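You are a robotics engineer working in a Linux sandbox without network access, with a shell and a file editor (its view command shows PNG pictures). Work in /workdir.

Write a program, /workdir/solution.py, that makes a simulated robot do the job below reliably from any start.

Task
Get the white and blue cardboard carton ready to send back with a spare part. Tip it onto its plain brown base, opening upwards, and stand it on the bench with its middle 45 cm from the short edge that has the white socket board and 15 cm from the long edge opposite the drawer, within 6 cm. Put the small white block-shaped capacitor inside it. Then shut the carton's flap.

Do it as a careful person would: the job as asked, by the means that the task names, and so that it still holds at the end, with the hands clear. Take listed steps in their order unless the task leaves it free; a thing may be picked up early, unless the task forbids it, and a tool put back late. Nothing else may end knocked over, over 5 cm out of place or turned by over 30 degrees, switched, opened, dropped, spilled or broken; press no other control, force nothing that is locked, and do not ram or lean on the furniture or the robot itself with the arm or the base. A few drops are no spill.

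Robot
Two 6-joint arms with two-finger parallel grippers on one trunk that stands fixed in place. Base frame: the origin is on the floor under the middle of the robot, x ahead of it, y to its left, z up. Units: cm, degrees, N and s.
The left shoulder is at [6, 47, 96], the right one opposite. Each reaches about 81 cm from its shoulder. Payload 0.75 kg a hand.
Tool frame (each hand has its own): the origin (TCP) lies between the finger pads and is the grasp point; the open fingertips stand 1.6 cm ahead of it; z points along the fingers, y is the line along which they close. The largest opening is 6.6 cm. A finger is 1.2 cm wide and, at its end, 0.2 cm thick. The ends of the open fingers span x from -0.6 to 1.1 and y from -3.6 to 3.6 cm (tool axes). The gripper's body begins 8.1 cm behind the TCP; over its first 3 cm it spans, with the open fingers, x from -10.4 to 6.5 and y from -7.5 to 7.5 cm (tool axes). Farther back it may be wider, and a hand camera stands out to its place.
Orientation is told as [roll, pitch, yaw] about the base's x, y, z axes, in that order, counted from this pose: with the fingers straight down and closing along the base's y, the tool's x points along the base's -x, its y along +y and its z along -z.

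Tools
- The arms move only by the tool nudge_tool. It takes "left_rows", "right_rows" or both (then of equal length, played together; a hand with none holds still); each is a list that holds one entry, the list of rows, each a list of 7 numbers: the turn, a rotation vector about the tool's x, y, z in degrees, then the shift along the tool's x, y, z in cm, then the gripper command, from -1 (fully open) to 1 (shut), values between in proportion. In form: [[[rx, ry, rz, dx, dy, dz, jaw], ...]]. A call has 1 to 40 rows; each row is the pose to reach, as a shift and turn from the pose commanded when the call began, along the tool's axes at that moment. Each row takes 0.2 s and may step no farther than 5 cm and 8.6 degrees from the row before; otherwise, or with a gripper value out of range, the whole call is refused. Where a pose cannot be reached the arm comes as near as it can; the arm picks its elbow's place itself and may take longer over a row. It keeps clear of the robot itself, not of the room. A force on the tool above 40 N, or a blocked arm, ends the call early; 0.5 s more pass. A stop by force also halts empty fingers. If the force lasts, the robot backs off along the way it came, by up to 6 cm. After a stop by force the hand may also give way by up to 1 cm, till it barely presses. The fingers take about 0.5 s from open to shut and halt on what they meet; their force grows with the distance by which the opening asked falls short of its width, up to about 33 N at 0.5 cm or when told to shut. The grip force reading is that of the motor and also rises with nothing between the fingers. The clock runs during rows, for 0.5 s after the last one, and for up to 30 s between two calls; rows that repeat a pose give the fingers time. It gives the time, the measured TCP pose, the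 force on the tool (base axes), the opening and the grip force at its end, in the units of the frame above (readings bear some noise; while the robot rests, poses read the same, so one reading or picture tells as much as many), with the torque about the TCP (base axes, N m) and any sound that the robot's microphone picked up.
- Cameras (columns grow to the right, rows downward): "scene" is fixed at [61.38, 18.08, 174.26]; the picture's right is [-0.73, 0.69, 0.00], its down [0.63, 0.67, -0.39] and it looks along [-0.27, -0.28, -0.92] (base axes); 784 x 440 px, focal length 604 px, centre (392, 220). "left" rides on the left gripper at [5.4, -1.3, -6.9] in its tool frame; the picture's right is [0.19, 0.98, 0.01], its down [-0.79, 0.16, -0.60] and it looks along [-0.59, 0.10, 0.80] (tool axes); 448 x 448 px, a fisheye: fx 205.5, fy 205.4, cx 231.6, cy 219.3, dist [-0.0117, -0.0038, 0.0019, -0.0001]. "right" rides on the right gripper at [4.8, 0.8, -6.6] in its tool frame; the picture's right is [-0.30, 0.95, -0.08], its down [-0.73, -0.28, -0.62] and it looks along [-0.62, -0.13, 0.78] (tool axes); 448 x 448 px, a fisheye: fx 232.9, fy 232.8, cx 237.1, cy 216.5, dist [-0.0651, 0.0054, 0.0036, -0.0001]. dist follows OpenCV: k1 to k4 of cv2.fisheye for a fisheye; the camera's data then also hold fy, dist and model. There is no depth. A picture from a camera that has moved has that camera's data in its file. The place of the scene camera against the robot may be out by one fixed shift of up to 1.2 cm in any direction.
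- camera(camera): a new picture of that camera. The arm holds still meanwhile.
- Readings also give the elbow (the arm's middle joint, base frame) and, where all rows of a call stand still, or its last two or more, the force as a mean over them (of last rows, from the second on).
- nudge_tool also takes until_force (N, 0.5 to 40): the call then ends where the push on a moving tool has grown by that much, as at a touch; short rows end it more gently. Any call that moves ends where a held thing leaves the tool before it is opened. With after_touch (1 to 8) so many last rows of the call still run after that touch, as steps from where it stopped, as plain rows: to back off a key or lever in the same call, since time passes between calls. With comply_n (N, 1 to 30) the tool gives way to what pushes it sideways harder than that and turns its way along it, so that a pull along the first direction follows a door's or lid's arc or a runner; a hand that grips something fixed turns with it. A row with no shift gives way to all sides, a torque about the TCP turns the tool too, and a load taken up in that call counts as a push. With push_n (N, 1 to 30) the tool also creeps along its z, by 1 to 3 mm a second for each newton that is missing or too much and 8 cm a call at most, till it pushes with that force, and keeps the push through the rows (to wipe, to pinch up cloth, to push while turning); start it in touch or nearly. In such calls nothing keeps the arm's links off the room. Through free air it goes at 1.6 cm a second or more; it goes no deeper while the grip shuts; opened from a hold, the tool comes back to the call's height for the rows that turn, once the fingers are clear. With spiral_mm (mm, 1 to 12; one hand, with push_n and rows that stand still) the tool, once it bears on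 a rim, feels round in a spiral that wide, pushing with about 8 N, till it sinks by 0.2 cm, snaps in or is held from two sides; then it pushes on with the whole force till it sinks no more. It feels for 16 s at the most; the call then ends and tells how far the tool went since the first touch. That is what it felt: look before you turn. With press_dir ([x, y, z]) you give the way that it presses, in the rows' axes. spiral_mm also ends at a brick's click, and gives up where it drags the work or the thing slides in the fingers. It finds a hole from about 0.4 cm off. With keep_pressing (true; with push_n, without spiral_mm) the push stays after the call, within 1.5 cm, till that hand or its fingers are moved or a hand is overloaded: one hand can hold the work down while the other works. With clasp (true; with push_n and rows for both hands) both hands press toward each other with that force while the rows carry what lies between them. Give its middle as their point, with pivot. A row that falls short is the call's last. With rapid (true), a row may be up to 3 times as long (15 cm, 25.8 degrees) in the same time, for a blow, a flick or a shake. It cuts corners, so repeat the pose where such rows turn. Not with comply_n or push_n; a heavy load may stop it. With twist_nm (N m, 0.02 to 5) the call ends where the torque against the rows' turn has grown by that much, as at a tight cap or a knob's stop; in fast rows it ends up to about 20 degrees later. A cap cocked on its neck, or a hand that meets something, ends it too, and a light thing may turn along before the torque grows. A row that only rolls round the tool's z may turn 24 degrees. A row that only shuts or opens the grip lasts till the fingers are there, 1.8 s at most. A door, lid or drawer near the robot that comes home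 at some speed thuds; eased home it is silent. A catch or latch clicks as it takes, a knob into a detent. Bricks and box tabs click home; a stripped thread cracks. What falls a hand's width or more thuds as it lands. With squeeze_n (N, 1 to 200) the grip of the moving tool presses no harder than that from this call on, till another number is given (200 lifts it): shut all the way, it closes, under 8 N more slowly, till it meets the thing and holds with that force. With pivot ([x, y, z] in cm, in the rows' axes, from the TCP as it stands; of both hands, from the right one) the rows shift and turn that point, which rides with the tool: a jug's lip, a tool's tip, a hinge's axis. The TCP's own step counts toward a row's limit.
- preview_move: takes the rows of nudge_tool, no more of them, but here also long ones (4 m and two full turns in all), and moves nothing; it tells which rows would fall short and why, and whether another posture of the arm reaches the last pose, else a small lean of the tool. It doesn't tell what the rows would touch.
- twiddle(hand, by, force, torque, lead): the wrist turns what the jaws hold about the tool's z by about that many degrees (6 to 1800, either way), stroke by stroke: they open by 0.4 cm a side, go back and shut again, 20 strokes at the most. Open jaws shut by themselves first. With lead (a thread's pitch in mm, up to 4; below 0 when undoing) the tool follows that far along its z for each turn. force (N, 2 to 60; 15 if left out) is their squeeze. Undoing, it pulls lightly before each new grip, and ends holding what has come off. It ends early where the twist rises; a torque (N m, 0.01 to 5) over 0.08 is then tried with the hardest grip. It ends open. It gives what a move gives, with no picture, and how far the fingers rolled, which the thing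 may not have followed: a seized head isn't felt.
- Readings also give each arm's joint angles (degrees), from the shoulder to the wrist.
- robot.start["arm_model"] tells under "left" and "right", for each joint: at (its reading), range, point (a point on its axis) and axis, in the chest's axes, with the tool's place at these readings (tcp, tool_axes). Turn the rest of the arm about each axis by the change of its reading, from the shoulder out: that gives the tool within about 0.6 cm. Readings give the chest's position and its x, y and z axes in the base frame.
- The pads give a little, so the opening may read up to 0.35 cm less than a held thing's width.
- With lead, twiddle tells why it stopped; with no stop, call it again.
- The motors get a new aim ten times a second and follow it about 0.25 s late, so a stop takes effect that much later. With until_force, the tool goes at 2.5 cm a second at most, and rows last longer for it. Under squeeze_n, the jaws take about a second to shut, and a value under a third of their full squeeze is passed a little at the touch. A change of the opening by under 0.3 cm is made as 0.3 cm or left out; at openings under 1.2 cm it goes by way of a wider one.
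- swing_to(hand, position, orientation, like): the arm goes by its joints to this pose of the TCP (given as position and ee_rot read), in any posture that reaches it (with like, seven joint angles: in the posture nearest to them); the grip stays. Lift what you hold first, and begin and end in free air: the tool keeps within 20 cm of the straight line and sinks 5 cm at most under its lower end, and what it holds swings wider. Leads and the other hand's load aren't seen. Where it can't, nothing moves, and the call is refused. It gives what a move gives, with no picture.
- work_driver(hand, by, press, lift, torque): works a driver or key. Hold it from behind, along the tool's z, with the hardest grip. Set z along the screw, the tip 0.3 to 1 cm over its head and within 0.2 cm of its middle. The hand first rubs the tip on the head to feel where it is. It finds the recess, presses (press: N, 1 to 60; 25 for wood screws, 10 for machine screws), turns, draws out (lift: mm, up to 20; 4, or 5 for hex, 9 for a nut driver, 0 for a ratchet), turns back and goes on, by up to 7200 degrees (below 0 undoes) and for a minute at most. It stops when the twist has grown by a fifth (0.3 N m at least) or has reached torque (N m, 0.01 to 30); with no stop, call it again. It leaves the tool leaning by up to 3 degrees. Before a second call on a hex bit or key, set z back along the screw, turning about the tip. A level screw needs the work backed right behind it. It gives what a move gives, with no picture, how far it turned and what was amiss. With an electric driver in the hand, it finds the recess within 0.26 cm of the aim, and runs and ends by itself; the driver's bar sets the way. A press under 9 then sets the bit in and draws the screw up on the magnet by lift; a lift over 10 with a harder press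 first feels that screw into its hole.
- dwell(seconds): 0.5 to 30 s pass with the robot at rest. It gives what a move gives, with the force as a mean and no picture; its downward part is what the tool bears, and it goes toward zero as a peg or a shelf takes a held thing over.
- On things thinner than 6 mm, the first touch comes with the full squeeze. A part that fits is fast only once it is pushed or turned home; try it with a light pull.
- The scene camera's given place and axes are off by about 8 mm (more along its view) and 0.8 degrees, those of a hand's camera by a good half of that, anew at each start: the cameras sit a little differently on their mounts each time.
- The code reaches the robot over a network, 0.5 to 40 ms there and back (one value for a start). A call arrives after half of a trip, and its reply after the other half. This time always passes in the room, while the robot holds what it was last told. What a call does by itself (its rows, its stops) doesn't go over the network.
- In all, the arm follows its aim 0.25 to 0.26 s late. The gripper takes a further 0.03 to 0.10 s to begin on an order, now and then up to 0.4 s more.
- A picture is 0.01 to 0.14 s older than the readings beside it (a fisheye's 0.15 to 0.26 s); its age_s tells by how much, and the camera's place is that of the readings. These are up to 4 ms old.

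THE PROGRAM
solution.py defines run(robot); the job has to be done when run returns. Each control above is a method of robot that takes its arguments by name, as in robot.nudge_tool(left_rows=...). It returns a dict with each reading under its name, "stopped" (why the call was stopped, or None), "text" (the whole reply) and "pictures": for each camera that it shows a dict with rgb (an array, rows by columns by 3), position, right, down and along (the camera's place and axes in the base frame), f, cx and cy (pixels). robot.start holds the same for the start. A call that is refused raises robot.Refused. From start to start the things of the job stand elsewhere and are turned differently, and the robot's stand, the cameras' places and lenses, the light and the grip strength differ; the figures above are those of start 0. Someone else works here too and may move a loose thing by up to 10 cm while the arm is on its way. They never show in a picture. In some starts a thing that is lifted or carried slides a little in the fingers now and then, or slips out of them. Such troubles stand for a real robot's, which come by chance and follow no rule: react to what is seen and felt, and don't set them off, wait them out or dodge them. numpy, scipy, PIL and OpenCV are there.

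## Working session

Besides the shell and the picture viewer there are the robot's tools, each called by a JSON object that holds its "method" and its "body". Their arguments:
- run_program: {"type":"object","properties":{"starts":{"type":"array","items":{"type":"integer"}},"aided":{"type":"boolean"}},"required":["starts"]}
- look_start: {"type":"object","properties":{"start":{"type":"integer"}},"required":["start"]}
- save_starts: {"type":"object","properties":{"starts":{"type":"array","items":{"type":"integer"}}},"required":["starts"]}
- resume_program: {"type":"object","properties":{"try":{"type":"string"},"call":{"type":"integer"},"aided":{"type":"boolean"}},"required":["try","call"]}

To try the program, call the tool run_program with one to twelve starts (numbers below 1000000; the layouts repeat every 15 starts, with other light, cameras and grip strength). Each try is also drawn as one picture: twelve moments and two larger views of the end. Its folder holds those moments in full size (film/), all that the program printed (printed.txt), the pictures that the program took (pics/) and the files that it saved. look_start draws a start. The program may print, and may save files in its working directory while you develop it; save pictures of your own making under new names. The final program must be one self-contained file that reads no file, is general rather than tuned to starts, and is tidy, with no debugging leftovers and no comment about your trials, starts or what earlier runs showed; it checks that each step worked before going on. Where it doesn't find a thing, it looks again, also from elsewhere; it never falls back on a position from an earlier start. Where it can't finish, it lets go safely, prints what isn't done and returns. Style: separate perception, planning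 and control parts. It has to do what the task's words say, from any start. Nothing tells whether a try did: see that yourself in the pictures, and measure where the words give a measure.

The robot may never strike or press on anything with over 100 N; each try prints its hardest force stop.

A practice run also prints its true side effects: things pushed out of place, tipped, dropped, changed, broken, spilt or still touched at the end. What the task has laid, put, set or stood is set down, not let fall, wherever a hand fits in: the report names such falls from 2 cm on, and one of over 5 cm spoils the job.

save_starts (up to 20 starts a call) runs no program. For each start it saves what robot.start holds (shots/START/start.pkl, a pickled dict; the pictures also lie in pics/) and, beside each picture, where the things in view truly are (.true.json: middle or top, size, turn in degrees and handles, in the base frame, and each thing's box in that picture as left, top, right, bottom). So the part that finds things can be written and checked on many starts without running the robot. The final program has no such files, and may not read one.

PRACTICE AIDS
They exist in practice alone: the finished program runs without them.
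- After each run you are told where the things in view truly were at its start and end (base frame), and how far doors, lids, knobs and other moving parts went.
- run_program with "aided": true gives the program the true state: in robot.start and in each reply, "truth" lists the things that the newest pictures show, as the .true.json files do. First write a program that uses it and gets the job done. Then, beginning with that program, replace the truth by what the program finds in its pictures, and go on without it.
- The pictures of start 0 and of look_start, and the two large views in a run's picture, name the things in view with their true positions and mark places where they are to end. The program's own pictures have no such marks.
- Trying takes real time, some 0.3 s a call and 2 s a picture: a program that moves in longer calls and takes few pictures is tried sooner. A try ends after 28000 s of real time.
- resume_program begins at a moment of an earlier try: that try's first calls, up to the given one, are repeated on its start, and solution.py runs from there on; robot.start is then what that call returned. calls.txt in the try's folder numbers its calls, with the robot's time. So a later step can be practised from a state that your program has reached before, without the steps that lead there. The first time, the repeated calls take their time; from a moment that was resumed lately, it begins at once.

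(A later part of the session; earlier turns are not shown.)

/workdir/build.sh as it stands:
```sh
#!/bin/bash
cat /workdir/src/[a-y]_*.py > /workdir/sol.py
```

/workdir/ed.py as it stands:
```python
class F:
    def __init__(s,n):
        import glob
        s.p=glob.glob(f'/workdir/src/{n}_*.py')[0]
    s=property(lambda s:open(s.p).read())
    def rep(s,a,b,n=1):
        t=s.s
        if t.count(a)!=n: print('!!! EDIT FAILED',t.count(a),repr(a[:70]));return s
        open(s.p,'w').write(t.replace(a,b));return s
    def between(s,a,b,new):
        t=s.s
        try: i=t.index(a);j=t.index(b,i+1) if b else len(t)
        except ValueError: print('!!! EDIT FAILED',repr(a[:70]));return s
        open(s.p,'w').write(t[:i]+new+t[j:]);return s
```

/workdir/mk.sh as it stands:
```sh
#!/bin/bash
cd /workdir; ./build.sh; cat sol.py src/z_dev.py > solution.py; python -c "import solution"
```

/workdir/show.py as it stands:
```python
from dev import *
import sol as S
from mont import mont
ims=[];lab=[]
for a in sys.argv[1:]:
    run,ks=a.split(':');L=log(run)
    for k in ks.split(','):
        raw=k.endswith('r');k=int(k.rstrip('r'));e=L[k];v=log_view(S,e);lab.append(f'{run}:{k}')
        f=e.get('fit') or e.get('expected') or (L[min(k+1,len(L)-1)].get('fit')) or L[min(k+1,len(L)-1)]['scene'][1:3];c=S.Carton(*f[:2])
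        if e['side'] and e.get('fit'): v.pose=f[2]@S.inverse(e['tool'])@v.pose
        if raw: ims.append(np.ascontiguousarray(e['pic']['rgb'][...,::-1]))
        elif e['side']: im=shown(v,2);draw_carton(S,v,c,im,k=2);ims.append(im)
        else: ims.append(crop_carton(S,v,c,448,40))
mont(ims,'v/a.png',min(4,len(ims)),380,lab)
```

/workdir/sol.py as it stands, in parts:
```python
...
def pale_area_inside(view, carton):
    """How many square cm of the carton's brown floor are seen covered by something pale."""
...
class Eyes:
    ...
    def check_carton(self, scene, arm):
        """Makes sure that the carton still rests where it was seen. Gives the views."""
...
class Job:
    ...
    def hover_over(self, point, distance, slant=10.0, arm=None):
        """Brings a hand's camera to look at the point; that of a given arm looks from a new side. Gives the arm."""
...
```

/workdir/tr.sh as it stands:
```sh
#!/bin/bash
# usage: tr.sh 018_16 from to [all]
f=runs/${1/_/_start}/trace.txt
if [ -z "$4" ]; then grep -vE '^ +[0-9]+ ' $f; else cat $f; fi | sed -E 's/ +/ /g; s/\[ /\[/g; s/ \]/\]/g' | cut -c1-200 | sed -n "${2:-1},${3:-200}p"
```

```bash
cd /workdir; cat > e1.py <<'E'
from ed import F
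F('g').rep('near_share > 0.4 and','near_share > 0.3 and').rep('''        _, view = self.eyes.check_carton(scene, arm)
        scene.filled = pale_area_inside(view, scene.carton) > 2.5

    def shut_flap''','''        scene.filled = (self.eyes.check_filling(scene, arm)
                        or self.eyes.check_filling(scene, self.hover_over(scene.focus, 28.0, 5.0)))

    def shut_flap''').rep('''            scene.filled = pale_area_inside(view, scene.carton) > 2.5

''','''            scene.filled = shows_filling(view, scene.carton)

    def check_filling(self, scene, arm):
        """Whether the hand's camera sees the capacitor in the carton."""
        return shows_filling(self.check_carton(scene, arm)[1], scene.carton)

''')
F('d').rep('''def pale_area_inside(view, carton):
    """How many square cm of the carton's brown floor are seen covered by something pale."""''','''def shows_filling(view, carton):
    """Whether something pale, and not too small for the capacitor, is seen on the carton's brown floor."""''').rep('''        return 0.0
''','''        return False
''').rep('.sum() * cell ** 2\n','.sum() * cell ** 2 > 2.5\n')
E
python e1.py; sed -i "s/'pale_area_inside'/'shows_filling'/" src/z_extra.txt; ./build.sh; cp sol.py solution.py; python -c "import solution"; awk 'length>120' sol.py | wc -l; cat src/c_bench.py
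```

```text
17


# ======================================================================================
# Perception: the bench and what stands on it
# ======================================================================================

def plan_grid(frame, low, high, cell, height=0.0):
    """Points (rows along y, columns along x) of a level rectangle of a frame."""
    xs, ys = (np.arange(low[axis], high[axis] + cell / 2, cell) for axis in (0, 1))
    local = xs[None, :, None] * X + ys[:, None, None] * Y + height * Z
    return local @ frame[:3, :3].T + origin(frame)


def tints(colour):
    """Lightness, warmth (red over blue) and greenness of scaled colours."""
    red, green, blue = np.moveaxis(colour, -1, 0)
    lightness = (red + green + blue) / 3
    return lightness, (red - blue) / (lightness + 0.05), (green - (red + blue) / 2) / (lightness + 0.05)


def bare_top(view):
    """Per pixel, how much it looks like the bench's pale grey top."""
    lightness, warmth, greenness = tints(blurred(view.colour, 0.8))
    grey = np.maximum(ramp(np.hypot(warmth, 1.5 * greenness), 0.2, 0.1), view.clipped * (view.colour.min(2) > 0.9))
    return (ramp(lightness, 0.45, 0.7) * grey).astype(np.float32)


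def hidden(view, carton, points):
    """Whether points lie outside the picture or behind the robot or the carton."""
    return (sample(view.blind, view.project(points), 1.0) > 0.1) | (carton.trace(view.eye, unit(points - view.eye))[0] >= 0)


def plainly_seen(view, points):
    """Whether points on the bench are seen from steeply above, and not behind the robot's trunk plate."""
    on_plate = view.on_level(view.project(points), TRUNK_PLATE[1][2])
    return (unit(view.eye - points)[..., 2] > 0.5) & (box_distance(on_plate, *TRUNK_PLATE) > 1.0)


def find_bench(views, near):
    """The bench's frame: origin at the corner from which the goal is measured, x along the front edge,
    y along the socket board's edge. `near` is a point on its top. Later views fill the gaps in earlier
    ones. None if no corner is in sight."""
    cell = 0.5
    grid = plan_grid(shift(near), (-60, -60), (60, 60), cell)
    bare, in_sight = np.zeros(grid.shape[:2], np.float32), np.zeros(grid.shape[:2], bool)
    for view in views:
        pixels = view.project(grid)
        fresh = ~in_sight & (sample(view.blind, pixels, 1.0) < 0.1) & plainly_seen(view, grid)
        bare[fresh] = sample(bare_top(view), pixels)[fresh]
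        in_sight |= fresh
    in_sight = ~grown(~in_sight, 3) & (norm(grid - near) < 58)
    patches, count = ndimage.label(closed(opened(blurred(bare, 1.0) > 0.5, 2), 4))
    if not count:
        return None
    nearness = ndimage.sum_labels(norm(grid - near) < 30, patches, np.arange(1, count + 1))
    top = patches == 1 + nearness.argmax()
    border = top & grown(~top, 1)
    spread, rim = grid[border], grid[border & in_sight]

    def edge(heading):
        """The top's outermost straight edge with this inward direction: its offset and the rim points on it."""
        inward = turn(Z, heading)[:3, 0]
        outermost = (spread @ inward).min()
        return max(((offset, rim[np.abs(rim @ inward - offset) < 0.6]) for offset in outermost + np.arange(0.3, 5, 0.5)),
                   key=lambda option: len(option[1]))

    edges = [edge(heading) for heading in range(360)]
    length = np.array([len(points) for _, points in edges]) * cell
    first = np.argmax(length.reshape(4, 90).sum(0))
    corners = []
    for heading in range(first, 360, 90):
        second = (heading + 90) % 360
        if min(length[heading], length[second]) > 8:
            frame = turn(Z, heading) @ shift([edges[heading][0], edges[second][0], near[2]])
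            corners.append(_sharpen_corner(views, frame))
    return min(corners, default=None,
               key=lambda frame: norm(origin(frame) - near) - 200 * socket_board_share(views, frame))


def _sharpen_corner(views, frame):
    """Fits the frame's two axes to the steps in lightness along the bench's edges."""
    for window in (3.0, 1.5, 0.8):
        rows, offsets, weights = [], [], []
        for view, axis in product(views, (0, 1)):
            along, across = np.arange(1.0, 60.0, 0.5), np.arange(-window - 1, window + 1.01, 0.1)
            points = origin(frame) + along[:, None, None] * frame[:3, axis] + across[:, None] * frame[:3, 1 - axis]
            pixels = view.project(points)
            top = sample(bare_top(view), pixels)
            step = np.gradient(blurred(tints(sample(view.colour, pixels))[0] + top, 1.5), axis=1)[:, 10:-10]
            step *= 1 - np.maximum.accumulate(top, axis=1)[:, 3:-17]        # only the outermost step counts
            good = (top[:, -8:].mean(1) - top[:, :8].mean(1) > 0.6) & (sample(view.blind, pixels, 1.0).max(1) < 0.1)
            rows += [(axis, 1 - axis, (1 - 2 * axis) * np.radians(length)) for length in along[good]]
            offsets += list(across[10:-10][step.argmax(1)][good])
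            weights += [view.coarseness ** -4] * good.sum()
        if len(rows) < 20:
            break
        rows, offsets, trust = np.array(rows), np.array(offsets), np.array(weights)
        for _ in range(5):
            change = np.linalg.solve((rows.T * trust) @ rows + 0.01 * np.eye(3), (rows.T * trust) @ offsets)
            trust = weights / (1 + ((rows @ change - offsets) / 0.15) ** 2)
        frame = frame @ shift([change[0], change[1], 0]) @ turn(Z, change[2])
    return frame


def socket_board_share(views, frame):
    """How much of the strip along the frame's y edge shows the socket board's smooth cream white."""
    strip = plan_grid(frame, (3, 15), (9, 65), 0.5, 3.0)
    board = False
    for view in views:
        lightness, warmth, greenness = tints(sample(view.colour, view.project(strip)))
        board |= opened((lightness > 0.8) & (warmth > 0.06) & (warmth < 0.3) & (greenness > -0.04), 3)
    return board.mean()


class Clutter:
    """What stands on the bench besides the carton, as distances in the bench's plane."""

    LOW, HIGH, CELL = np.array([-25.0, -25.0]), np.array([95.0, 70.0]), 0.4
    CUP_RADIUS, CUP_HEIGHT = 4.5, 9.2
    SMALL_HEIGHT, LARGE_HEIGHT = 2.2, 5.5

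    def __init__(self, bench):
        self.bench = bench
        self.grid = plan_grid(bench, self.LOW, self.HIGH, self.CELL, 1.0)
        self.local = plan_grid(np.eye(4), self.LOW, self.HIGH, self.CELL)
        self.on_top = self.local[..., :2].min(2) > 0.8
        self.taken = np.zeros(self.on_top.shape, bool)
        self.unseen = self.on_top.copy()
        self.cup = None
        self.distances = {}
        self._measure()

    def update(self, view, carton):
        pixels = view.project(self.grid)
        seen = self.on_top & ~grown(hidden(view, carton, self.grid), 2) & plainly_seen(view, self.grid)
        lightness, warmth, greenness = tints(blurred(sample(view.colour, pixels), 1.0))
        glare = blurred(sample(view.clipped, pixels), 1.5) > 0.5
        coloured = np.hypot(warmth, 1.6 * greenness) > np.where(glare | (lightness < 0.8), 0.22, 0.11)
        stained = (warmth > 0) & (warmth < 0.4) & (np.abs(greenness) < 0.045)     # or the capacitor
        taken = opened(closed(seen & coloured & ~stained, 3), 1)
        seen &= taken | ~glare
        self.taken[seen] = taken[seen]
        self.unseen &= ~seen
        self._find_cup(view, carton)
        self._measure()

    def _find_cup(self, view, carton):
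        grid = self.grid + (self.CUP_HEIGHT - 1.0) * Z
        pixels = view.project(grid)
        lightness, warmth, greenness = tints(blurred(sample(view.colour, pixels), 1.0))
        pink = (warmth > 0.08) & (warmth < 0.6) & (greenness < -0.2 * warmth) & (lightness > 0.2)
        unknown = hidden(view, carton, grid)
        kernel = disc(round(self.CUP_RADIUS / self.CELL)).astype(np.float32)
        score = cv2.filter2D(np.where(unknown, 0.3, pink * np.minimum(0.6 + lightness, 1.3)).astype(np.float32),
                             -1, kernel / kernel.sum())
        score *= (self.local[..., :2].min(2) > 2) & (norm(self.local - GOAL) < 50) & (self.local[..., 1] < 35)
        if score.max() > 0.6 and (not view.is_close or self.cup is None):
            self.cup = self.local[np.unravel_index(score.argmax(), score.shape)][:2]

    def _measure(self):
        taken = ndimage.binary_fill_holes(self.taken)
        if self.cup is not None:
            taken &= norm(self.local[..., :2] - self.cup) > self.CUP_RADIUS + 3.5
        patches, count = ndimage.label(opened(taken, 1))
        areas = np.bincount(patches.ravel(), minlength=count + 1) * self.CELL ** 2
        large = (patches > 0) & (areas[patches] > 75)
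        for name, mask in (("small", patches > 0), ("large", large), ("unseen", self.unseen)):
            signed = ndimage.distance_transform_edt(~mask) - ndimage.distance_transform_edt(mask)
            self.distances[name] = self.CELL * signed if mask.any() else np.full(mask.shape, 99.0)

    def plan_distance(self, name, points):
        """Distance, seen from above, of points from the small things, the large things or unseen ground."""
        index = np.rint((apply(inverse(self.bench), points)[..., :2] - self.LOW) / self.CELL).astype(int)
        rows, columns = self.taken.shape
        return self.distances[name][np.clip(index[..., 1], 0, rows - 1), np.clip(index[..., 0], 0, columns - 1)]

    def distance(self, points):
        """Distance of points from the things on the bench."""
        local = apply(inverse(self.bench), points)
        nearest = np.minimum(np.maximum(self.plan_distance("small", points), local[..., 2] - self.SMALL_HEIGHT),
                             np.maximum(self.plan_distance("large", points), local[..., 2] - self.LARGE_HEIGHT))
        if self.cup is not None:
            radius = self.CUP_RADIUS - ramp(local[..., 2], self.CUP_HEIGHT, 0.0)
            nearest = np.minimum(nearest, np.maximum(norm(local[..., :2] - self.cup) - radius,
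                                                     local[..., 2] - self.CUP_HEIGHT))
        return nearest
```

{"method": "run_program", "body": {"starts": [101,102,103,104]}}

```text
start 101: the program ran to its end; ended at 228 s after 128 calls; force stops 0; side effects: none; picture: runs/027_start101/film.png
truly, at the start (base frame, cm): torch carton middle [53.7, -0.7, 81.2], turned 47.0 degrees; bench back strip top [82.0, -29.9, 75.1], turned 138.0 degrees; fan capacitor middle [48.5, -5.9, 76.0], turned -103.0 degrees; torch carton top [51.5, 1.7, 81.1], turned 47.0 degrees; carton flap middle [59.5, -7.6, 76.6], turned to 86.8 degrees (shut 0.0, open 150.0); plastic cup middle [43.1, 7.9, 79.6], turned 145.0 degrees
truly, at the end (base frame, cm): torch carton middle [63.7, -13.4, 78.5], turned 138.0 degrees; bench back strip top [82.0, -29.9, 75.1], turned 138.0 degrees; torch carton top [63.7, -13.4, 75.2], turned 138.0 degrees; carton flap middle [63.4, -13.1, 82.0], turned to -0.0 degrees (shut 0.0, open 150.0)
truly, parts that move: carton flap turns from 0 (shut) to 150 (open) degrees: 86.8 at the start, -0 to 112.8 on the way, -0 at the end; iron mains switch turns from -12 (shut) to 12 (open) degrees: -12 at the start, -12 to -12 on the way, -12 at the end
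The carton stands packed and shut at its place.

start 102: the program ran to its end; ended at 191 s after 113 calls; force stops 0; side effects: none; picture: runs/027_start102/film.png
truly, at the start (base frame, cm): torch carton middle [40.0, -39.5, 81.4], turned 0.0 degrees; bench back strip top [39.4, -79.6, 75.5], turned 96.0 degrees; fan capacitor middle [29.3, -40.9, 76.4], turned -62.0 degrees; torch carton top [40.3, -36.2, 81.4], turned 0.0 degrees; carton flap middle [38.8, -48.4, 77.0], turned to 86.1 degrees (shut 0.0, open 150.0); plastic cup middle [40.9, -23.1, 80.0], turned 45.0 degrees; top second small parts cabinet drawer middle [24.9, 91.2, 112.9], slid to 0.0 (shut 0.0, open 12.5)
truly, at the end (base frame, cm): torch carton middle [38.3, -59.4, 79.0], turned 37.0 degrees; bench back strip top [39.4, -79.6, 75.5], turned 96.0 degrees; carton flap middle [38.7, -59.1, 82.4], turned to -0.0 degrees (shut 0.0, open 150.0); top second small parts cabinet drawer middle [24.9, 91.2, 112.9], slid to 0.0 (shut 0.0, open 12.5)
truly, parts that move: carton flap turns from 0 (shut) to 150 (open) degrees: 86.1 at the start, -0 to 112.3 on the way, -0 at the end; top second small parts cabinet drawer slides from 0 (shut) to 125 (open) mm: 0 at the start, 0 to 0 on the way, 0 at the end; iron mains switch turns from -12 (shut) to 12 (open) degrees: -12 at the start, -12 to -12 on the way, -12 at the end; top left small parts cabinet drawer slides from 0 (shut) to 125 (open) mm: 0 at the start, 0 to 0 on the way, 0 at the end
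The carton stands packed and shut at its place.

start 103: the program ran to its end; ended at 246 s after 137 calls; force stops 0; side effects: none; picture: runs/027_start103/film.png
truly, at the start (base frame, cm): torch carton middle [43.9, -4.4, 81.9], turned 83.0 degrees; bench back strip top [45.7, -43.1, 76.9], turned 96.0 degrees; fan capacitor middle [32.0, -10.1, 77.8], turned -101.0 degrees; torch carton top [44.3, -1.2, 81.9], turned 83.0 degrees; carton flap middle [42.8, -13.3, 77.7], turned to 82.6 degrees (shut 0.0, open 150.0); plastic cup middle [45.1, 11.1, 81.4], turned 61.0 degrees
truly, at the end (base frame, cm): torch carton middle [44.4, -22.7, 80.3], turned 51.0 degrees; bench back strip top [45.7, -43.1, 76.9], turned 96.0 degrees; fan capacitor middle [43.5, -23.6, 77.9], turned -130.0 degrees; torch carton top [44.4, -22.7, 77.0], turned 51.0 degrees; carton flap middle [44.7, -22.4, 83.8], turned to -0.0 degrees (shut 0.0, open 150.0)
truly, parts that move: carton flap turns from 0 (shut) to 150 (open) degrees: 82.6 at the start, -0 to 114.9 on the way, -0 at the end; iron mains switch turns from -12 (shut) to 12 (open) degrees: -12 at the start, -12 to -12 on the way, -12 at the end
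Setback: the capacitor is not where it was seen.
The carton stands packed and shut at its place.

start 104: the program ran to its end; ended at 255 s after 140 calls; force stops 0; side effects: none; picture: runs/027_start104/film.png
truly, at the start (base frame, cm): torch carton middle [53.8, -0.4, 81.2], turned 124.0 degrees; bench back strip top [77.4, -32.5, 76.2], turned 130.0 degrees; fan capacitor middle [36.4, 0.7, 77.1], turned -74.0 degrees; torch carton top [52.0, 2.3, 81.2], turned 124.0 degrees; carton flap middle [58.9, -7.8, 76.3], turned to 90.5 degrees (shut 0.0, open 150.0); plastic cup middle [48.5, 14.0, 80.7], turned 88.0 degrees
truly, at the end (base frame, cm): torch carton middle [63.6, -15.6, 79.6], turned 130.0 degrees; bench back strip top [77.4, -32.5, 76.2], turned 130.0 degrees; fan capacitor middle [63.6, -16.2, 77.2], turned -51.0 degrees; torch carton top [63.6, -15.6, 76.3], turned 130.0 degrees; carton flap middle [63.3, -15.3, 83.1], turned to -0.0 degrees (shut 0.0, open 150.0)
truly, parts that move: carton flap turns from 0 (shut) to 150 (open) degrees: 90.5 at the start, -0 to 111.2 on the way, -0 at the end; iron mains switch turns from -12 (shut) to 12 (open) degrees: -12 at the start, -12 to -12 on the way, -12 at the end
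The carton stands packed and shut at its place.
```

View /workdir/runs/027_start101/film.png

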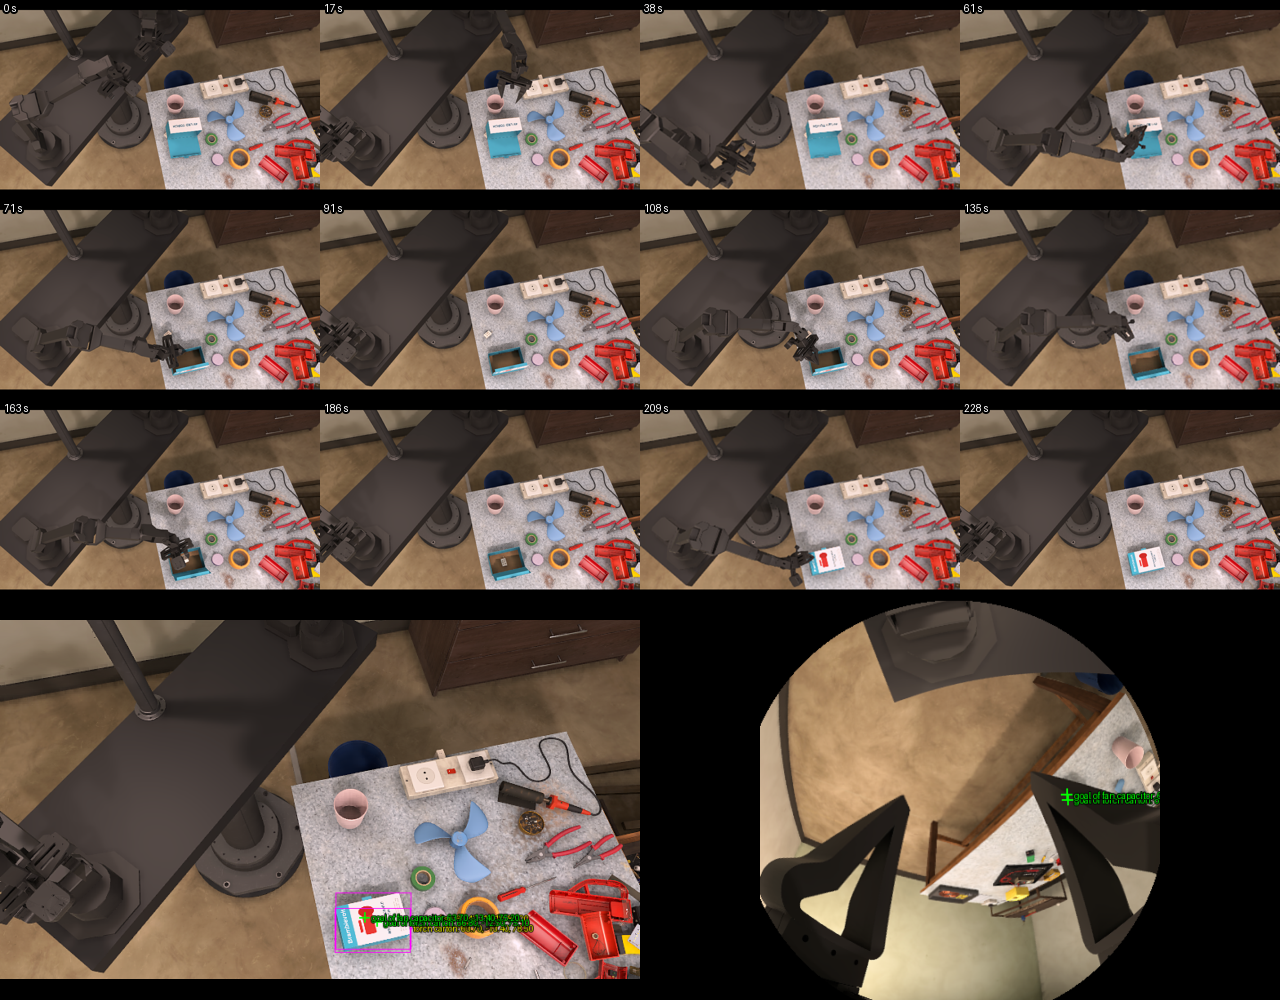

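```bash
cd /workdir; cp solution.py safe_027.py; ls runs/027_start101 runs/027_start101/film; tail -5 runs/027_start101/calls.txt | cut -c1-200
```

```text
runs/027_start101:
calls.txt
film
film.png
pics
printed.txt
solution.py

runs/027_start101/film:
00_0s.png
01_17s.png
02_38s.png
03_61s.png
04_71s.png
05_91s.png
06_108s.png
07_135s.png
08_163s.png
09_186s.png
10_209s.png
11_228s.png
124 223.6 s nudge_tool
125 223.6 s camera
126 223.7 s camera
127 228.4 s nudge_tool
128 228.4 s camera
```

```bash
cd /workdir; ./mk.sh
```

```text
(no output)
```

{"method": "run_program", "body": {"starts": [210,211,212,213,214,215,216,217,218,219,220,221], "aided": true}}

```text
start 210: the program ran to its end; ended at 224 s after 135 calls; force stops 0; side effects: none; picture: runs/028_start210/film.png
truly, at the start (base frame, cm): torch carton middle [35.8, 71.7, 79.4], turned 141.0 degrees; bench back strip top [71.7, 38.9, 76.0], turned 141.0 degrees; fan capacitor middle [38.7, 55.8, 76.9], turned 112.0 degrees; torch carton top [35.8, 71.7, 76.1], turned 141.0 degrees; carton flap middle [38.1, 69.9, 88.0], turned to 68.5 degrees (shut 0.0, open 150.0)
truly, at the end (base frame, cm): torch carton middle [56.1, 53.0, 79.4], turned 65.0 degrees; bench back strip top [71.7, 38.9, 76.0], turned 141.0 degrees; carton flap middle [56.3, 53.4, 82.9], turned to -0.0 degrees (shut 0.0, open 150.0)
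truly, parts that move: carton flap turns from 0 (shut) to 150 (open) degrees: 68.5 at the start, -0 to 113.7 on the way, -0 at the end; iron mains switch turns from -12 (shut) to 12 (open) degrees: -12 at the start, -12 to -12 on the way, -12 at the end
Setback: the carton is not where it was seen.
The carton stands packed and shut at its place.
real 259

start 211: the program ran to its end; ended at 258 s after 142 calls; force stops 0; side effects: none; picture: runs/028_start211/film.png
truly, at the start (base frame, cm): torch carton middle [41.6, -5.0, 81.7], turned 77.0 degrees; bench back strip top [41.1, -43.1, 76.7], turned 95.0 degrees; fan capacitor middle [26.9, -2.8, 77.6], turned -47.0 degrees; torch carton top [42.3, -1.8, 81.7], turned 78.0 degrees; carton flap middle [39.6, -13.8, 77.1], turned to 87.8 degrees (shut 0.0, open 150.0); plastic cup middle [42.1, 11.2, 81.2], turned 131.0 degrees
truly, at the end (base frame, cm): torch carton middle [40.9, -20.2, 80.1], turned 5.0 degrees; bench back strip top [41.1, -43.1, 76.7], turned 95.0 degrees; fan capacitor middle [41.1, -20.3, 77.8], turned -176.0 degrees; torch carton top [40.9, -20.2, 76.9], turned 5.0 degrees; carton flap middle [41.4, -20.1, 83.6], turned to -0.0 degrees (shut 0.0, open 150.0)
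truly, parts that move: carton flap turns from 0 (shut) to 150 (open) degrees: 87.8 at the start, 0 to 116.2 on the way, -0 at the end; iron mains switch turns from -12 (shut) to 12 (open) degrees: -12 at the start, -12 to -12 on the way, -12 at the end
The carton stands packed and shut at its place.
real 283

start 212: the program ran to its end; ended at 219 s after 129 calls; force stops 0; side effects: none; picture: runs/028_start212/film.png
truly, at the start (base frame, cm): torch carton middle [47.4, 4.4, 80.0], turned 135.0 degrees; bench back strip top [80.0, -31.6, 76.6], turned 135.0 degrees; fan capacitor middle [42.2, -7.0, 77.4], turned -131.0 degrees; torch carton top [47.4, 4.4, 76.7], turned 135.0 degrees; carton flap middle [50.3, 1.5, 88.9], turned to 81.7 degrees (shut 0.0, open 150.0); plastic cup middle [42.7, 15.2, 81.1], turned 164.0 degrees
truly, at the end (base frame, cm): torch carton middle [64.4, -15.2, 80.0], turned 136.0 degrees; bench back strip top [80.0, -31.6, 76.6], turned 135.0 degrees; fan capacitor middle [64.9, -16.6, 77.6], turned 138.0 degrees; carton flap middle [64.1, -14.9, 83.4], turned to -0.0 degrees (shut 0.0, open 150.0)
truly, parts that move: carton flap turns from 0 (shut) to 150 (open) degrees: 81.7 at the start, -0 to 119.6 on the way, -0 at the end; iron mains switch turns from -12 (shut) to 12 (open) degrees: -12 at the start, -12 to -12 on the way, -12 at the end
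The carton stands packed and shut at its place.
real 256

start 213: the program ran to its end; ended at 260 s after 148 calls; force stops 0; side effects: none; picture: runs/028_start213/film.png
truly, at the start (base frame, cm): torch carton middle [54.8, -3.9, 81.0], turned 120.0 degrees; bench back strip top [81.4, -34.5, 75.4], turned 136.0 degrees; fan capacitor middle [50.1, -14.9, 76.3], turned 17.0 degrees; torch carton top [53.2, -1.1, 80.3], turned 120.0 degrees; carton flap middle [59.6, -12.3, 78.2], turned to 86.9 degrees (shut 0.0, open 150.0); plastic cup middle [48.2, 8.4, 79.9], turned 79.0 degrees
truly, at the end (base frame, cm): torch carton middle [65.5, -20.0, 78.8], turned 137.0 degrees; bench back strip top [81.4, -34.5, 75.4], turned 136.0 degrees; carton flap middle [65.2, -19.7, 82.3], turned to -0.0 degrees (shut 0.0, open 150.0)
truly, parts that move: carton flap turns from 0 (shut) to 150 (open) degrees: 86.9 at the start, -0 to 111 on the way, -0 at the end; iron mains switch turns from -12 (shut) to 12 (open) degrees: -12 at the start, -12 to -12 on the way, -12 at the end
The carton stands packed and shut at its place.
real 277

start 214: the program ran to its end; ended at 252 s after 144 calls; force stops 0; side effects: none; picture: runs/028_start214/film.png
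truly, at the start (base frame, cm): torch carton middle [36.3, 9.5, 80.3], turned 91.0 degrees; bench back strip top [34.9, -39.1, 76.9], turned 91.0 degrees; fan capacitor middle [26.6, 3.3, 77.8], turned 108.0 degrees; torch carton top [36.3, 9.5, 77.0], turned 91.0 degrees; carton flap middle [36.4, 6.2, 89.0], turned to 71.5 degrees (shut 0.0, open 150.0); plastic cup middle [40.0, 19.3, 81.4], turned 89.0 degrees; insulating tape middle [45.8, -6.5, 77.8], turned 73.0 degrees
truly, at the end (base frame, cm): torch carton middle [36.3, -17.3, 80.3], turned 76.0 degrees; bench back strip top [34.9, -39.1, 76.9], turned 91.0 degrees; carton flap middle [36.4, -16.9, 83.8], turned to -0.0 degrees (shut 0.0, open 150.0)
truly, parts that move: carton flap turns from 0 (shut) to 150 (open) degrees: 71.5 at the start, -0 to 117.6 on the way, -0 at the end; iron mains switch turns from -12 (shut) to 12 (open) degrees: -12 at the start, -12 to -12 on the way, -12 at the end
The carton stands packed and shut at its place.
real 275

start 215: the program ran to its end; ended at 240 s after 134 calls; force stops 0; side effects: none; picture: runs/028_start215/film.png
truly, at the start (base frame, cm): torch carton middle [53.3, -3.9, 82.2], turned 133.0 degrees; bench back strip top [80.5, -36.0, 76.5], turned 134.0 degrees; fan capacitor middle [45.8, -15.4, 77.4], turned -31.0 degrees; torch carton top [51.2, -1.5, 81.4], turned 133.0 degrees; carton flap middle [60.1, -11.1, 79.7], turned to 89.2 degrees (shut 0.0, open 150.0); plastic cup middle [46.3, 9.3, 81.0], turned 143.0 degrees
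truly, at the end (base frame, cm): torch carton middle [63.3, -18.3, 80.0], turned 134.0 degrees; bench back strip top [80.5, -36.0, 76.5], turned 134.0 degrees; fan capacitor middle [66.3, -19.0, 77.6], turned 166.0 degrees; torch carton top [63.3, -18.3, 76.7], turned 134.0 degrees; carton flap middle [63.0, -18.0, 83.4], turned to -0.0 degrees (shut 0.0, open 150.0)
truly, parts that move: carton flap turns from 0 (shut) to 150 (open) degrees: 89.2 at the start, -0 to 113.3 on the way, -0 at the end; iron mains switch turns from -12 (shut) to 12 (open) degrees: -12 at the start, -12 to -12 on the way, -12 at the end
The carton stands packed and shut at its place.
real 273

start 216: the program ran to its end; ended at 224 s after 137 calls; force stops 0; side effects: none; picture: runs/028_start216/film.png
truly, at the start (base frame, cm): torch carton middle [45.9, -7.1, 82.5], turned 39.0 degrees; bench back strip top [46.3, -49.1, 76.6], turned 96.0 degrees; fan capacitor middle [36.7, -11.4, 77.5], turned 133.0 degrees; torch carton top [45.6, -3.8, 82.3], turned 39.0 degrees; carton flap middle [46.4, -16.0, 79.5], turned to 75.6 degrees (shut 0.0, open 150.0)
truly, at the end (base frame, cm): torch carton middle [43.7, -26.4, 80.0], turned 81.0 degrees; bench back strip top [46.3, -49.1, 76.6], turned 96.0 degrees; torch carton top [43.7, -26.4, 76.7], turned 81.0 degrees; carton flap middle [43.7, -25.9, 83.5], turned to -0.0 degrees (shut 0.0, open 150.0)
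truly, parts that move: carton flap turns from 0 (shut) to 150 (open) degrees: 75.6 at the start, -0 to 112.3 on the way, -0 at the end; iron mains switch turns from -12 (shut) to 12 (open) degrees: -12 at the start, -12 to -12 on the way, -12 at the end
The carton stands packed and shut at its place.
real 261

start 217: the program ran to its end; ended at 260 s after 138 calls; force stops 0; side effects: none; picture: runs/028_start217/film.png
truly, at the start (base frame, cm): torch carton middle [41.2, 8.1, 79.2], turned 94.0 degrees; bench back strip top [41.9, -40.5, 75.8], turned 94.0 degrees; fan capacitor middle [43.6, -2.9, 76.7], turned -160.0 degrees; torch carton top [41.2, 8.1, 75.9], turned 94.0 degrees; carton flap middle [41.4, 4.9, 87.9], turned to 70.9 degrees (shut 0.0, open 150.0); plastic cup middle [38.7, 20.3, 80.3], turned 39.0 degrees
truly, at the end (base frame, cm): torch carton middle [42.9, -20.5, 79.2], turned 19.0 degrees; bench back strip top [41.9, -40.5, 75.8], turned 94.0 degrees; carton flap middle [43.3, -20.4, 82.7], turned to -0.0 degrees (shut 0.0, open 150.0)
truly, parts that move: carton flap turns from 0 (shut) to 150 (open) degrees: 70.9 at the start, -0 to 112.2 on the way, -0 at the end; iron mains switch turns from -12 (shut) to 12 (open) degrees: -12 at the start, -12 to -12 on the way, -12 at the end
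Setback: the capacitor is not where it was seen.
The carton stands packed and shut at its place.
real 299

start 218: the program ran to its end; ended at 249 s after 135 calls; force stops 0; side effects: none; picture: runs/028_start218/film.png
truly, at the start (base frame, cm): torch carton middle [46.4, 1.8, 78.5], turned 135.0 degrees; bench back strip top [79.0, -34.2, 75.1], turned 135.0 degrees; fan capacitor middle [47.4, -8.4, 76.0], turned 23.0 degrees; torch carton top [46.4, 1.8, 75.3], turned 135.0 degrees; carton flap middle [49.3, -1.2, 87.4], turned to 81.7 degrees (shut 0.0, open 150.0); plastic cup middle [38.8, 9.8, 79.6], turned 110.0 degrees
truly, at the end (base frame, cm): torch carton middle [62.4, -17.4, 78.5], turned 137.0 degrees; bench back strip top [79.0, -34.2, 75.1], turned 135.0 degrees; carton flap middle [62.1, -17.1, 82.0], turned to -0.0 degrees (shut 0.0, open 150.0)
truly, parts that move: carton flap turns from 0 (shut) to 150 (open) degrees: 81.7 at the start, -0 to 116.7 on the way, -0 at the end; iron mains switch turns from -12 (shut) to 12 (open) degrees: -12 at the start, -12 to -12 on the way, -12 at the end
The carton stands packed and shut at its place.
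real 290

start 219: the program ran to its end; ended at 234 s after 127 calls; force stops 0; side effects: none; picture: runs/028_start219/film.png
truly, at the start (base frame, cm): torch carton middle [56.0, -3.0, 80.6], turned 128.0 degrees; bench back strip top [82.5, -31.4, 75.6], turned 136.0 degrees; fan capacitor middle [42.0, -5.6, 76.5], turned -169.0 degrees; torch carton top [54.0, -0.4, 80.6], turned 128.0 degrees; carton flap middle [61.6, -10.0, 75.8], turned to 89.0 degrees (shut 0.0, open 150.0); plastic cup middle [46.8, 10.2, 80.1], turned 118.0 degrees
truly, at the end (base frame, cm): torch carton middle [65.4, -17.1, 79.0], turned 137.0 degrees; bench back strip top [82.5, -31.4, 75.6], turned 136.0 degrees; fan capacitor middle [65.6, -17.7, 76.6], turned -39.0 degrees; torch carton top [65.4, -17.1, 75.7], turned 137.0 degrees; carton flap middle [65.1, -16.8, 82.5], turned to -0.0 degrees (shut 0.0, open 150.0)
truly, parts that move: carton flap turns from 0 (shut) to 150 (open) degrees: 89 at the start, -0 to 118.1 on the way, -0 at the end; iron mains switch turns from -12 (shut) to 12 (open) degrees: -12 at the start, -12 to -12 on the way, -12 at the end
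The carton stands packed and shut at its place.
real 250

start 220: the program ran to its end; ended at 70 s after 21 calls; force stops 0; side effects: none; picture: runs/028_start220/film.png
truly, at the start (base frame, cm): torch carton middle [51.9, 8.0, 80.3], turned 95.0 degrees; bench back strip top [53.6, -40.6, 76.8], turned 95.0 degrees; fan capacitor middle [41.2, -5.7, 77.7], turned -115.0 degrees; torch carton top [51.9, 8.0, 77.0], turned 95.0 degrees; carton flap middle [52.4, 2.4, 89.2], turned to 97.8 degrees (shut 0.0, open 150.0)
truly, at the end (base frame, cm): torch carton middle [51.9, 8.0, 80.3], turned 95.0 degrees; bench back strip top [53.6, -40.6, 76.8], turned 95.0 degrees; fan capacitor middle [41.2, -5.7, 77.7], turned -115.0 degrees; torch carton top [51.9, 8.0, 77.0], turned 95.0 degrees; carton flap middle [52.4, 2.4, 89.2], turned to 97.8 degrees (shut 0.0, open 150.0)
truly, parts that move: carton flap turns from 0 (shut) to 150 (open) degrees: 97.8 at the start, 97.8 to 97.8 on the way, 97.8 at the end; iron mains switch turns from -12 (shut) to 12 (open) degrees: -12 at the start, -12 to -12 on the way, -12 at the end
Setback: no safe way was found to carry the carton.
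Setback: no safe way was found to carry the carton.
Setback: no safe way was found to carry the carton.
Setback: no safe way was found to carry the carton.
Setback: no safe way was found to carry the carton.
Setback: no safe way was found to carry the carton.
Setback: no safe way was found to carry the carton.
Setback: no safe way was found to carry the carton.
Setback: no safe way was found to carry the carton.
Setback: no safe way was found to carry the carton.
Setback: no safe way was found to carry the carton.
Not done: the carton does not stand at its place; the capacitor is not in the carton; the flap is not shut.
real 174

start 221: the program ran to its end; ended at 239 s after 129 calls; force stops 0; side effects: none; picture: runs/028_start221/film.png
truly, at the start (base frame, cm): torch carton middle [53.7, -0.9, 82.4], turned 45.0 degrees; bench back strip top [82.0, -29.9, 76.4], turned 138.0 degrees; fan capacitor middle [48.5, -5.9, 77.2], turned -103.0 degrees; torch carton top [51.5, 1.6, 82.4], turned 45.0 degrees; carton flap middle [59.1, -8.0, 78.2], turned to 83.5 degrees (shut 0.0, open 150.0); plastic cup middle [43.0, 7.9, 80.9], turned 145.0 degrees
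truly, at the end (base frame, cm): torch carton middle [65.1, -15.5, 79.8], turned 138.0 degrees; bench back strip top [82.0, -29.9, 76.4], turned 138.0 degrees; torch carton top [65.1, -15.5, 76.5], turned 138.0 degrees; carton flap middle [64.7, -15.2, 83.2], turned to -0.0 degrees (shut 0.0, open 150.0)
truly, parts that move: carton flap turns from 0 (shut) to 150 (open) degrees: 83.5 at the start, -0 to 116 on the way, -0 at the end; iron mains switch turns from -12 (shut) to 12 (open) degrees: -12 at the start, -12 to -12 on the way, -12 at the end
The carton stands packed and shut at its place.
real 262
```

```bash
cd /workdir; ./tr.sh 028_220 1 8; python show.py 028_220:3,3r,2; cat t17.py t10.py; ./tr.sh 028_210 1 200 | grep -B2 -A2 Setback; ./tr.sh 028_217 1 200 | grep -B7 -A2 Setback
```

```text
PLAN take a look left 0.1 z [0.1 -0.5 -0.8]
 refit 2 [100. 100. 99. 100.] [52.6 9.8 81.] tilt 0.3 flap 100.0 | true low 76.8 tilt 0.5 flap 97.8 err [0.3 -0.2 -0.5][0.7 1.8 0.7] mis [-0.7 -0. 0.5] [0.8 1.5 2.]
 bench 2 (array([36. , 27.1, 77.4]), np.float64(0.31))
 cap 2 0.74 False [84.3 -24.3 78.6] [0. 1. 0.] err [42.4 -20.4 0.3] yaw 115 tilt 0
 pale 0.0
 cap 3 1.75 True [41.4 -4.7 78.3] [0. 0. 1.] err [-0.5 -0.9 -0.1] yaw -5 tilt 0
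SURVEY 3 [52.6 9.8 81.] tilt 0.3 flap 100.0 | true low 76.8 tilt 0.5 flap 97.8 err [0.3 -0.2 -0.6][0.7 1.8 0.7] bench 77.4 miss 26.4 cup [8.6 18.6] filled False
Setback: no safe way was found to carry the carton.
from t10 import *
def one2(s):
    sc,ms=true_scene(s)
    if sc is None or sc.carton.tilt>45: return None
    def desc(sc):
        p=S.plan_carry(sc,ms);g=p.path[-1];pin=sc.carton.pose@g@S.inverse(p.hold)
        return 'carry %s %.1f pad %s z %s mis %s whip %.1f'%(p.model.side[0],p.cost,S.apply(g,S.PAD[None])[0],g[:3,2],S.difference(g,p.hold)[0].round(),S.whipping(sc,pin,S.origin(sc.carton.pose@g)))
    o='%3d f%3.0f gap %.1f '%(s,sc.carton.flap,sc.things_distance(S.outline(sc.carton)).min())+desc(sc)
    if sc.carton.flap<85:
        q=S.plan_sweep(sc,S.reaching(ms,sc.focus),S.WIDE_FLAP);o+=' | open %s %.1f '%(q.model.side[0],q.cost)+desc(replace(sc,carton=replace(sc.carton,flap=115.)))
    return o
if __name__=='__main__':
    for r in Pool(2).imap(one2,eval(sys.argv[1])):
        if r: print(' '.join(r.split()))
import os;os.environ['OMP_NUM_THREADS']=os.environ['OPENBLAS_NUM_THREADS']='1'
from dev import *
import sol as S,time
from multiprocessing import Pool
from dataclasses import replace
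np.set_printoptions(precision=1,suppress=True,linewidth=200)
def true_scene(s):
    st,th=load(s);c,R,f=true_carton(th);tb=true_bench(th)
    if tb is None: return None,None
    k=S.Carton(T(c,R),f);v=scene_view(S,st,c-[0,0,4]);b=T(*tb)
    cl=S.Clutter(b);cl.update(v,S.Carton(*K[s]))
    if 'plastic cup' in th: cl.cup=((th['plastic cup']['centre']-tb[0])@tb[1])[:2]
    cap=th.get('fan capacitor');cap=cap and S.shift(cap['centre'])@S.turn(S.Z,cap['yaw'])
    if cap is not None: cl.taken&=S.norm(cl.grid-cap[:3,3])>5
    cl._measure()
    return S.Scene(b,cl,k,cap),list(models(S,st).values())
K=pickle.load(open('v/cartons.pkl','rb'))
def one(s):
    sc,ms=true_scene(s)
    if sc is None: return ''
    t=time.time();p=S.plan_carry(sc,ms);t1=time.time()-t
    tg=S.inverse(sc.bench)@p.target;g=p.path[-1]
    o='%3d %s f%3.0f carry %s %.1f pad %s z %s mis %2.0f at %s yaw %4.0f'%(s,'lie' if sc.carton.tilt>45 else 'std',sc.carton.flap,p.model.side[0],p.cost,S.apply(g,S.PAD[None])[0],g[:3,2],S.norm(S.difference(g,p.hold)[0]),tg[:2,3],np.degrees(np.arctan2(tg[1,0],tg[0,0])))
    sc=replace(sc,carton=S.Carton(p.target,sc.carton.flap));near=S.reaching(ms,sc.goal)
    q=S.plan_sweep(sc,near,S.WIDE_FLAP);o+=' open %s %.1f'%(q.model.side[0],q.cost)
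    d0=min(S.plan_drop(sc,m).cost for m in near)
    sc=replace(sc,carton=S.Carton(p.target,S.WIDE_FLAP))
    if sc.capacitor is not None:
        a,b=min(((S.plan_pick(sc,m),S.plan_drop(sc,m)) for m in near),key=lambda x:x[0].cost+x[1].cost)
        o+=' pick %s %.1f/%.1f drop %.1f (%.1f)'%(a.model.side[0],a.cost,a.opening,b.cost,d0)
    q=S.plan_sweep(sc,near,0);o+=' shut %s %.1f'%(q.model.side[0],q.cost)
    return o+' t %.0f %.0f'%(t1,time.time()-t)
if __name__=='__main__':
    for r in Pool(2).imap(one,eval(sys.argv[1])):print(r)
 refit 10 [98. 100. 98. 76.] [36.8 72.4 79.9] tilt 0.2 flap 109.2 | true low 75.9 tilt 0.2 flap 107.7 err [-0.2 -0.4 0.][1. 0.7 0.5] mis [-2.4 -0.6 -0.7] [2.9 -0.4 0.1]
 refit 12 [55. 87. 97. 78. 51. 88.] NONE mis [-2.4 -0.6 -0.7] [2.9 -0.4 0.1]
Setback: the carton is not where it was seen.
 cap 13 1.71 True [39.5 57.1 77.3] [0. 0. 1.] err [-0.3 0.7 -0.1] yaw -4 tilt 0
SURVEY 13 [33.2 66.7 79.9] tilt 0.1 flap 109.2 | true low 75.9 tilt 0.1 flap 107.8 err [0.1 0. -0.][1. 0.6 0.5] bench 76.4 miss 26.6 cup [7.4 14.6] filled False
 gauge 22 1.55 True [43.7 -3.5 77.4] [0. 0. 1.] err [-0.5 -0.1 -0.4] yaw -2 tilt 0
PLAN take the capacitor right 0.2 z [-0.2 -0. -1.]
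 cap 23 1.03 True [43.1 3.5 77.7] [0. 0. 1.] err [-0.1 -1.9 -0.1] yaw 2 tilt 0
 gauge 23 1.92 True [43. 3.5 77.7] [0. 0. 1.] err [-0.2 -1.9 -0.1] yaw -1 tilt 0
PLAN take a look right 0.1 z [0.3 0.1 -1.]
 cap 24 0.78 False [42.4 4.2 78.6] [-1. 0. 0.] err [-0.8 -1.2 0.8] yaw -118 tilt 0
 gauge 24 0.70 False [42.1 4.5 80.1] [-1. 0. 0.] err [-1.1 -0.9 2.3] yaw -112 tilt 0
Setback: the capacitor is not where it was seen.
 cap 25 1.05 True [42.6 5.3 77.7] [0. 0. 1.] err [-0.6 -0.2 -0.1] yaw 2 tilt 0
SURVEY 25 [43.6 -20.8 80.2] tilt 0.4 flap 115.1 | true low 75.7 tilt 0.5 flap 112.2 err [0.2 0.6 -0.][0.5 -0.5 1.] bench 76.8 miss 2.0 cup [7. 13.] filled False
```

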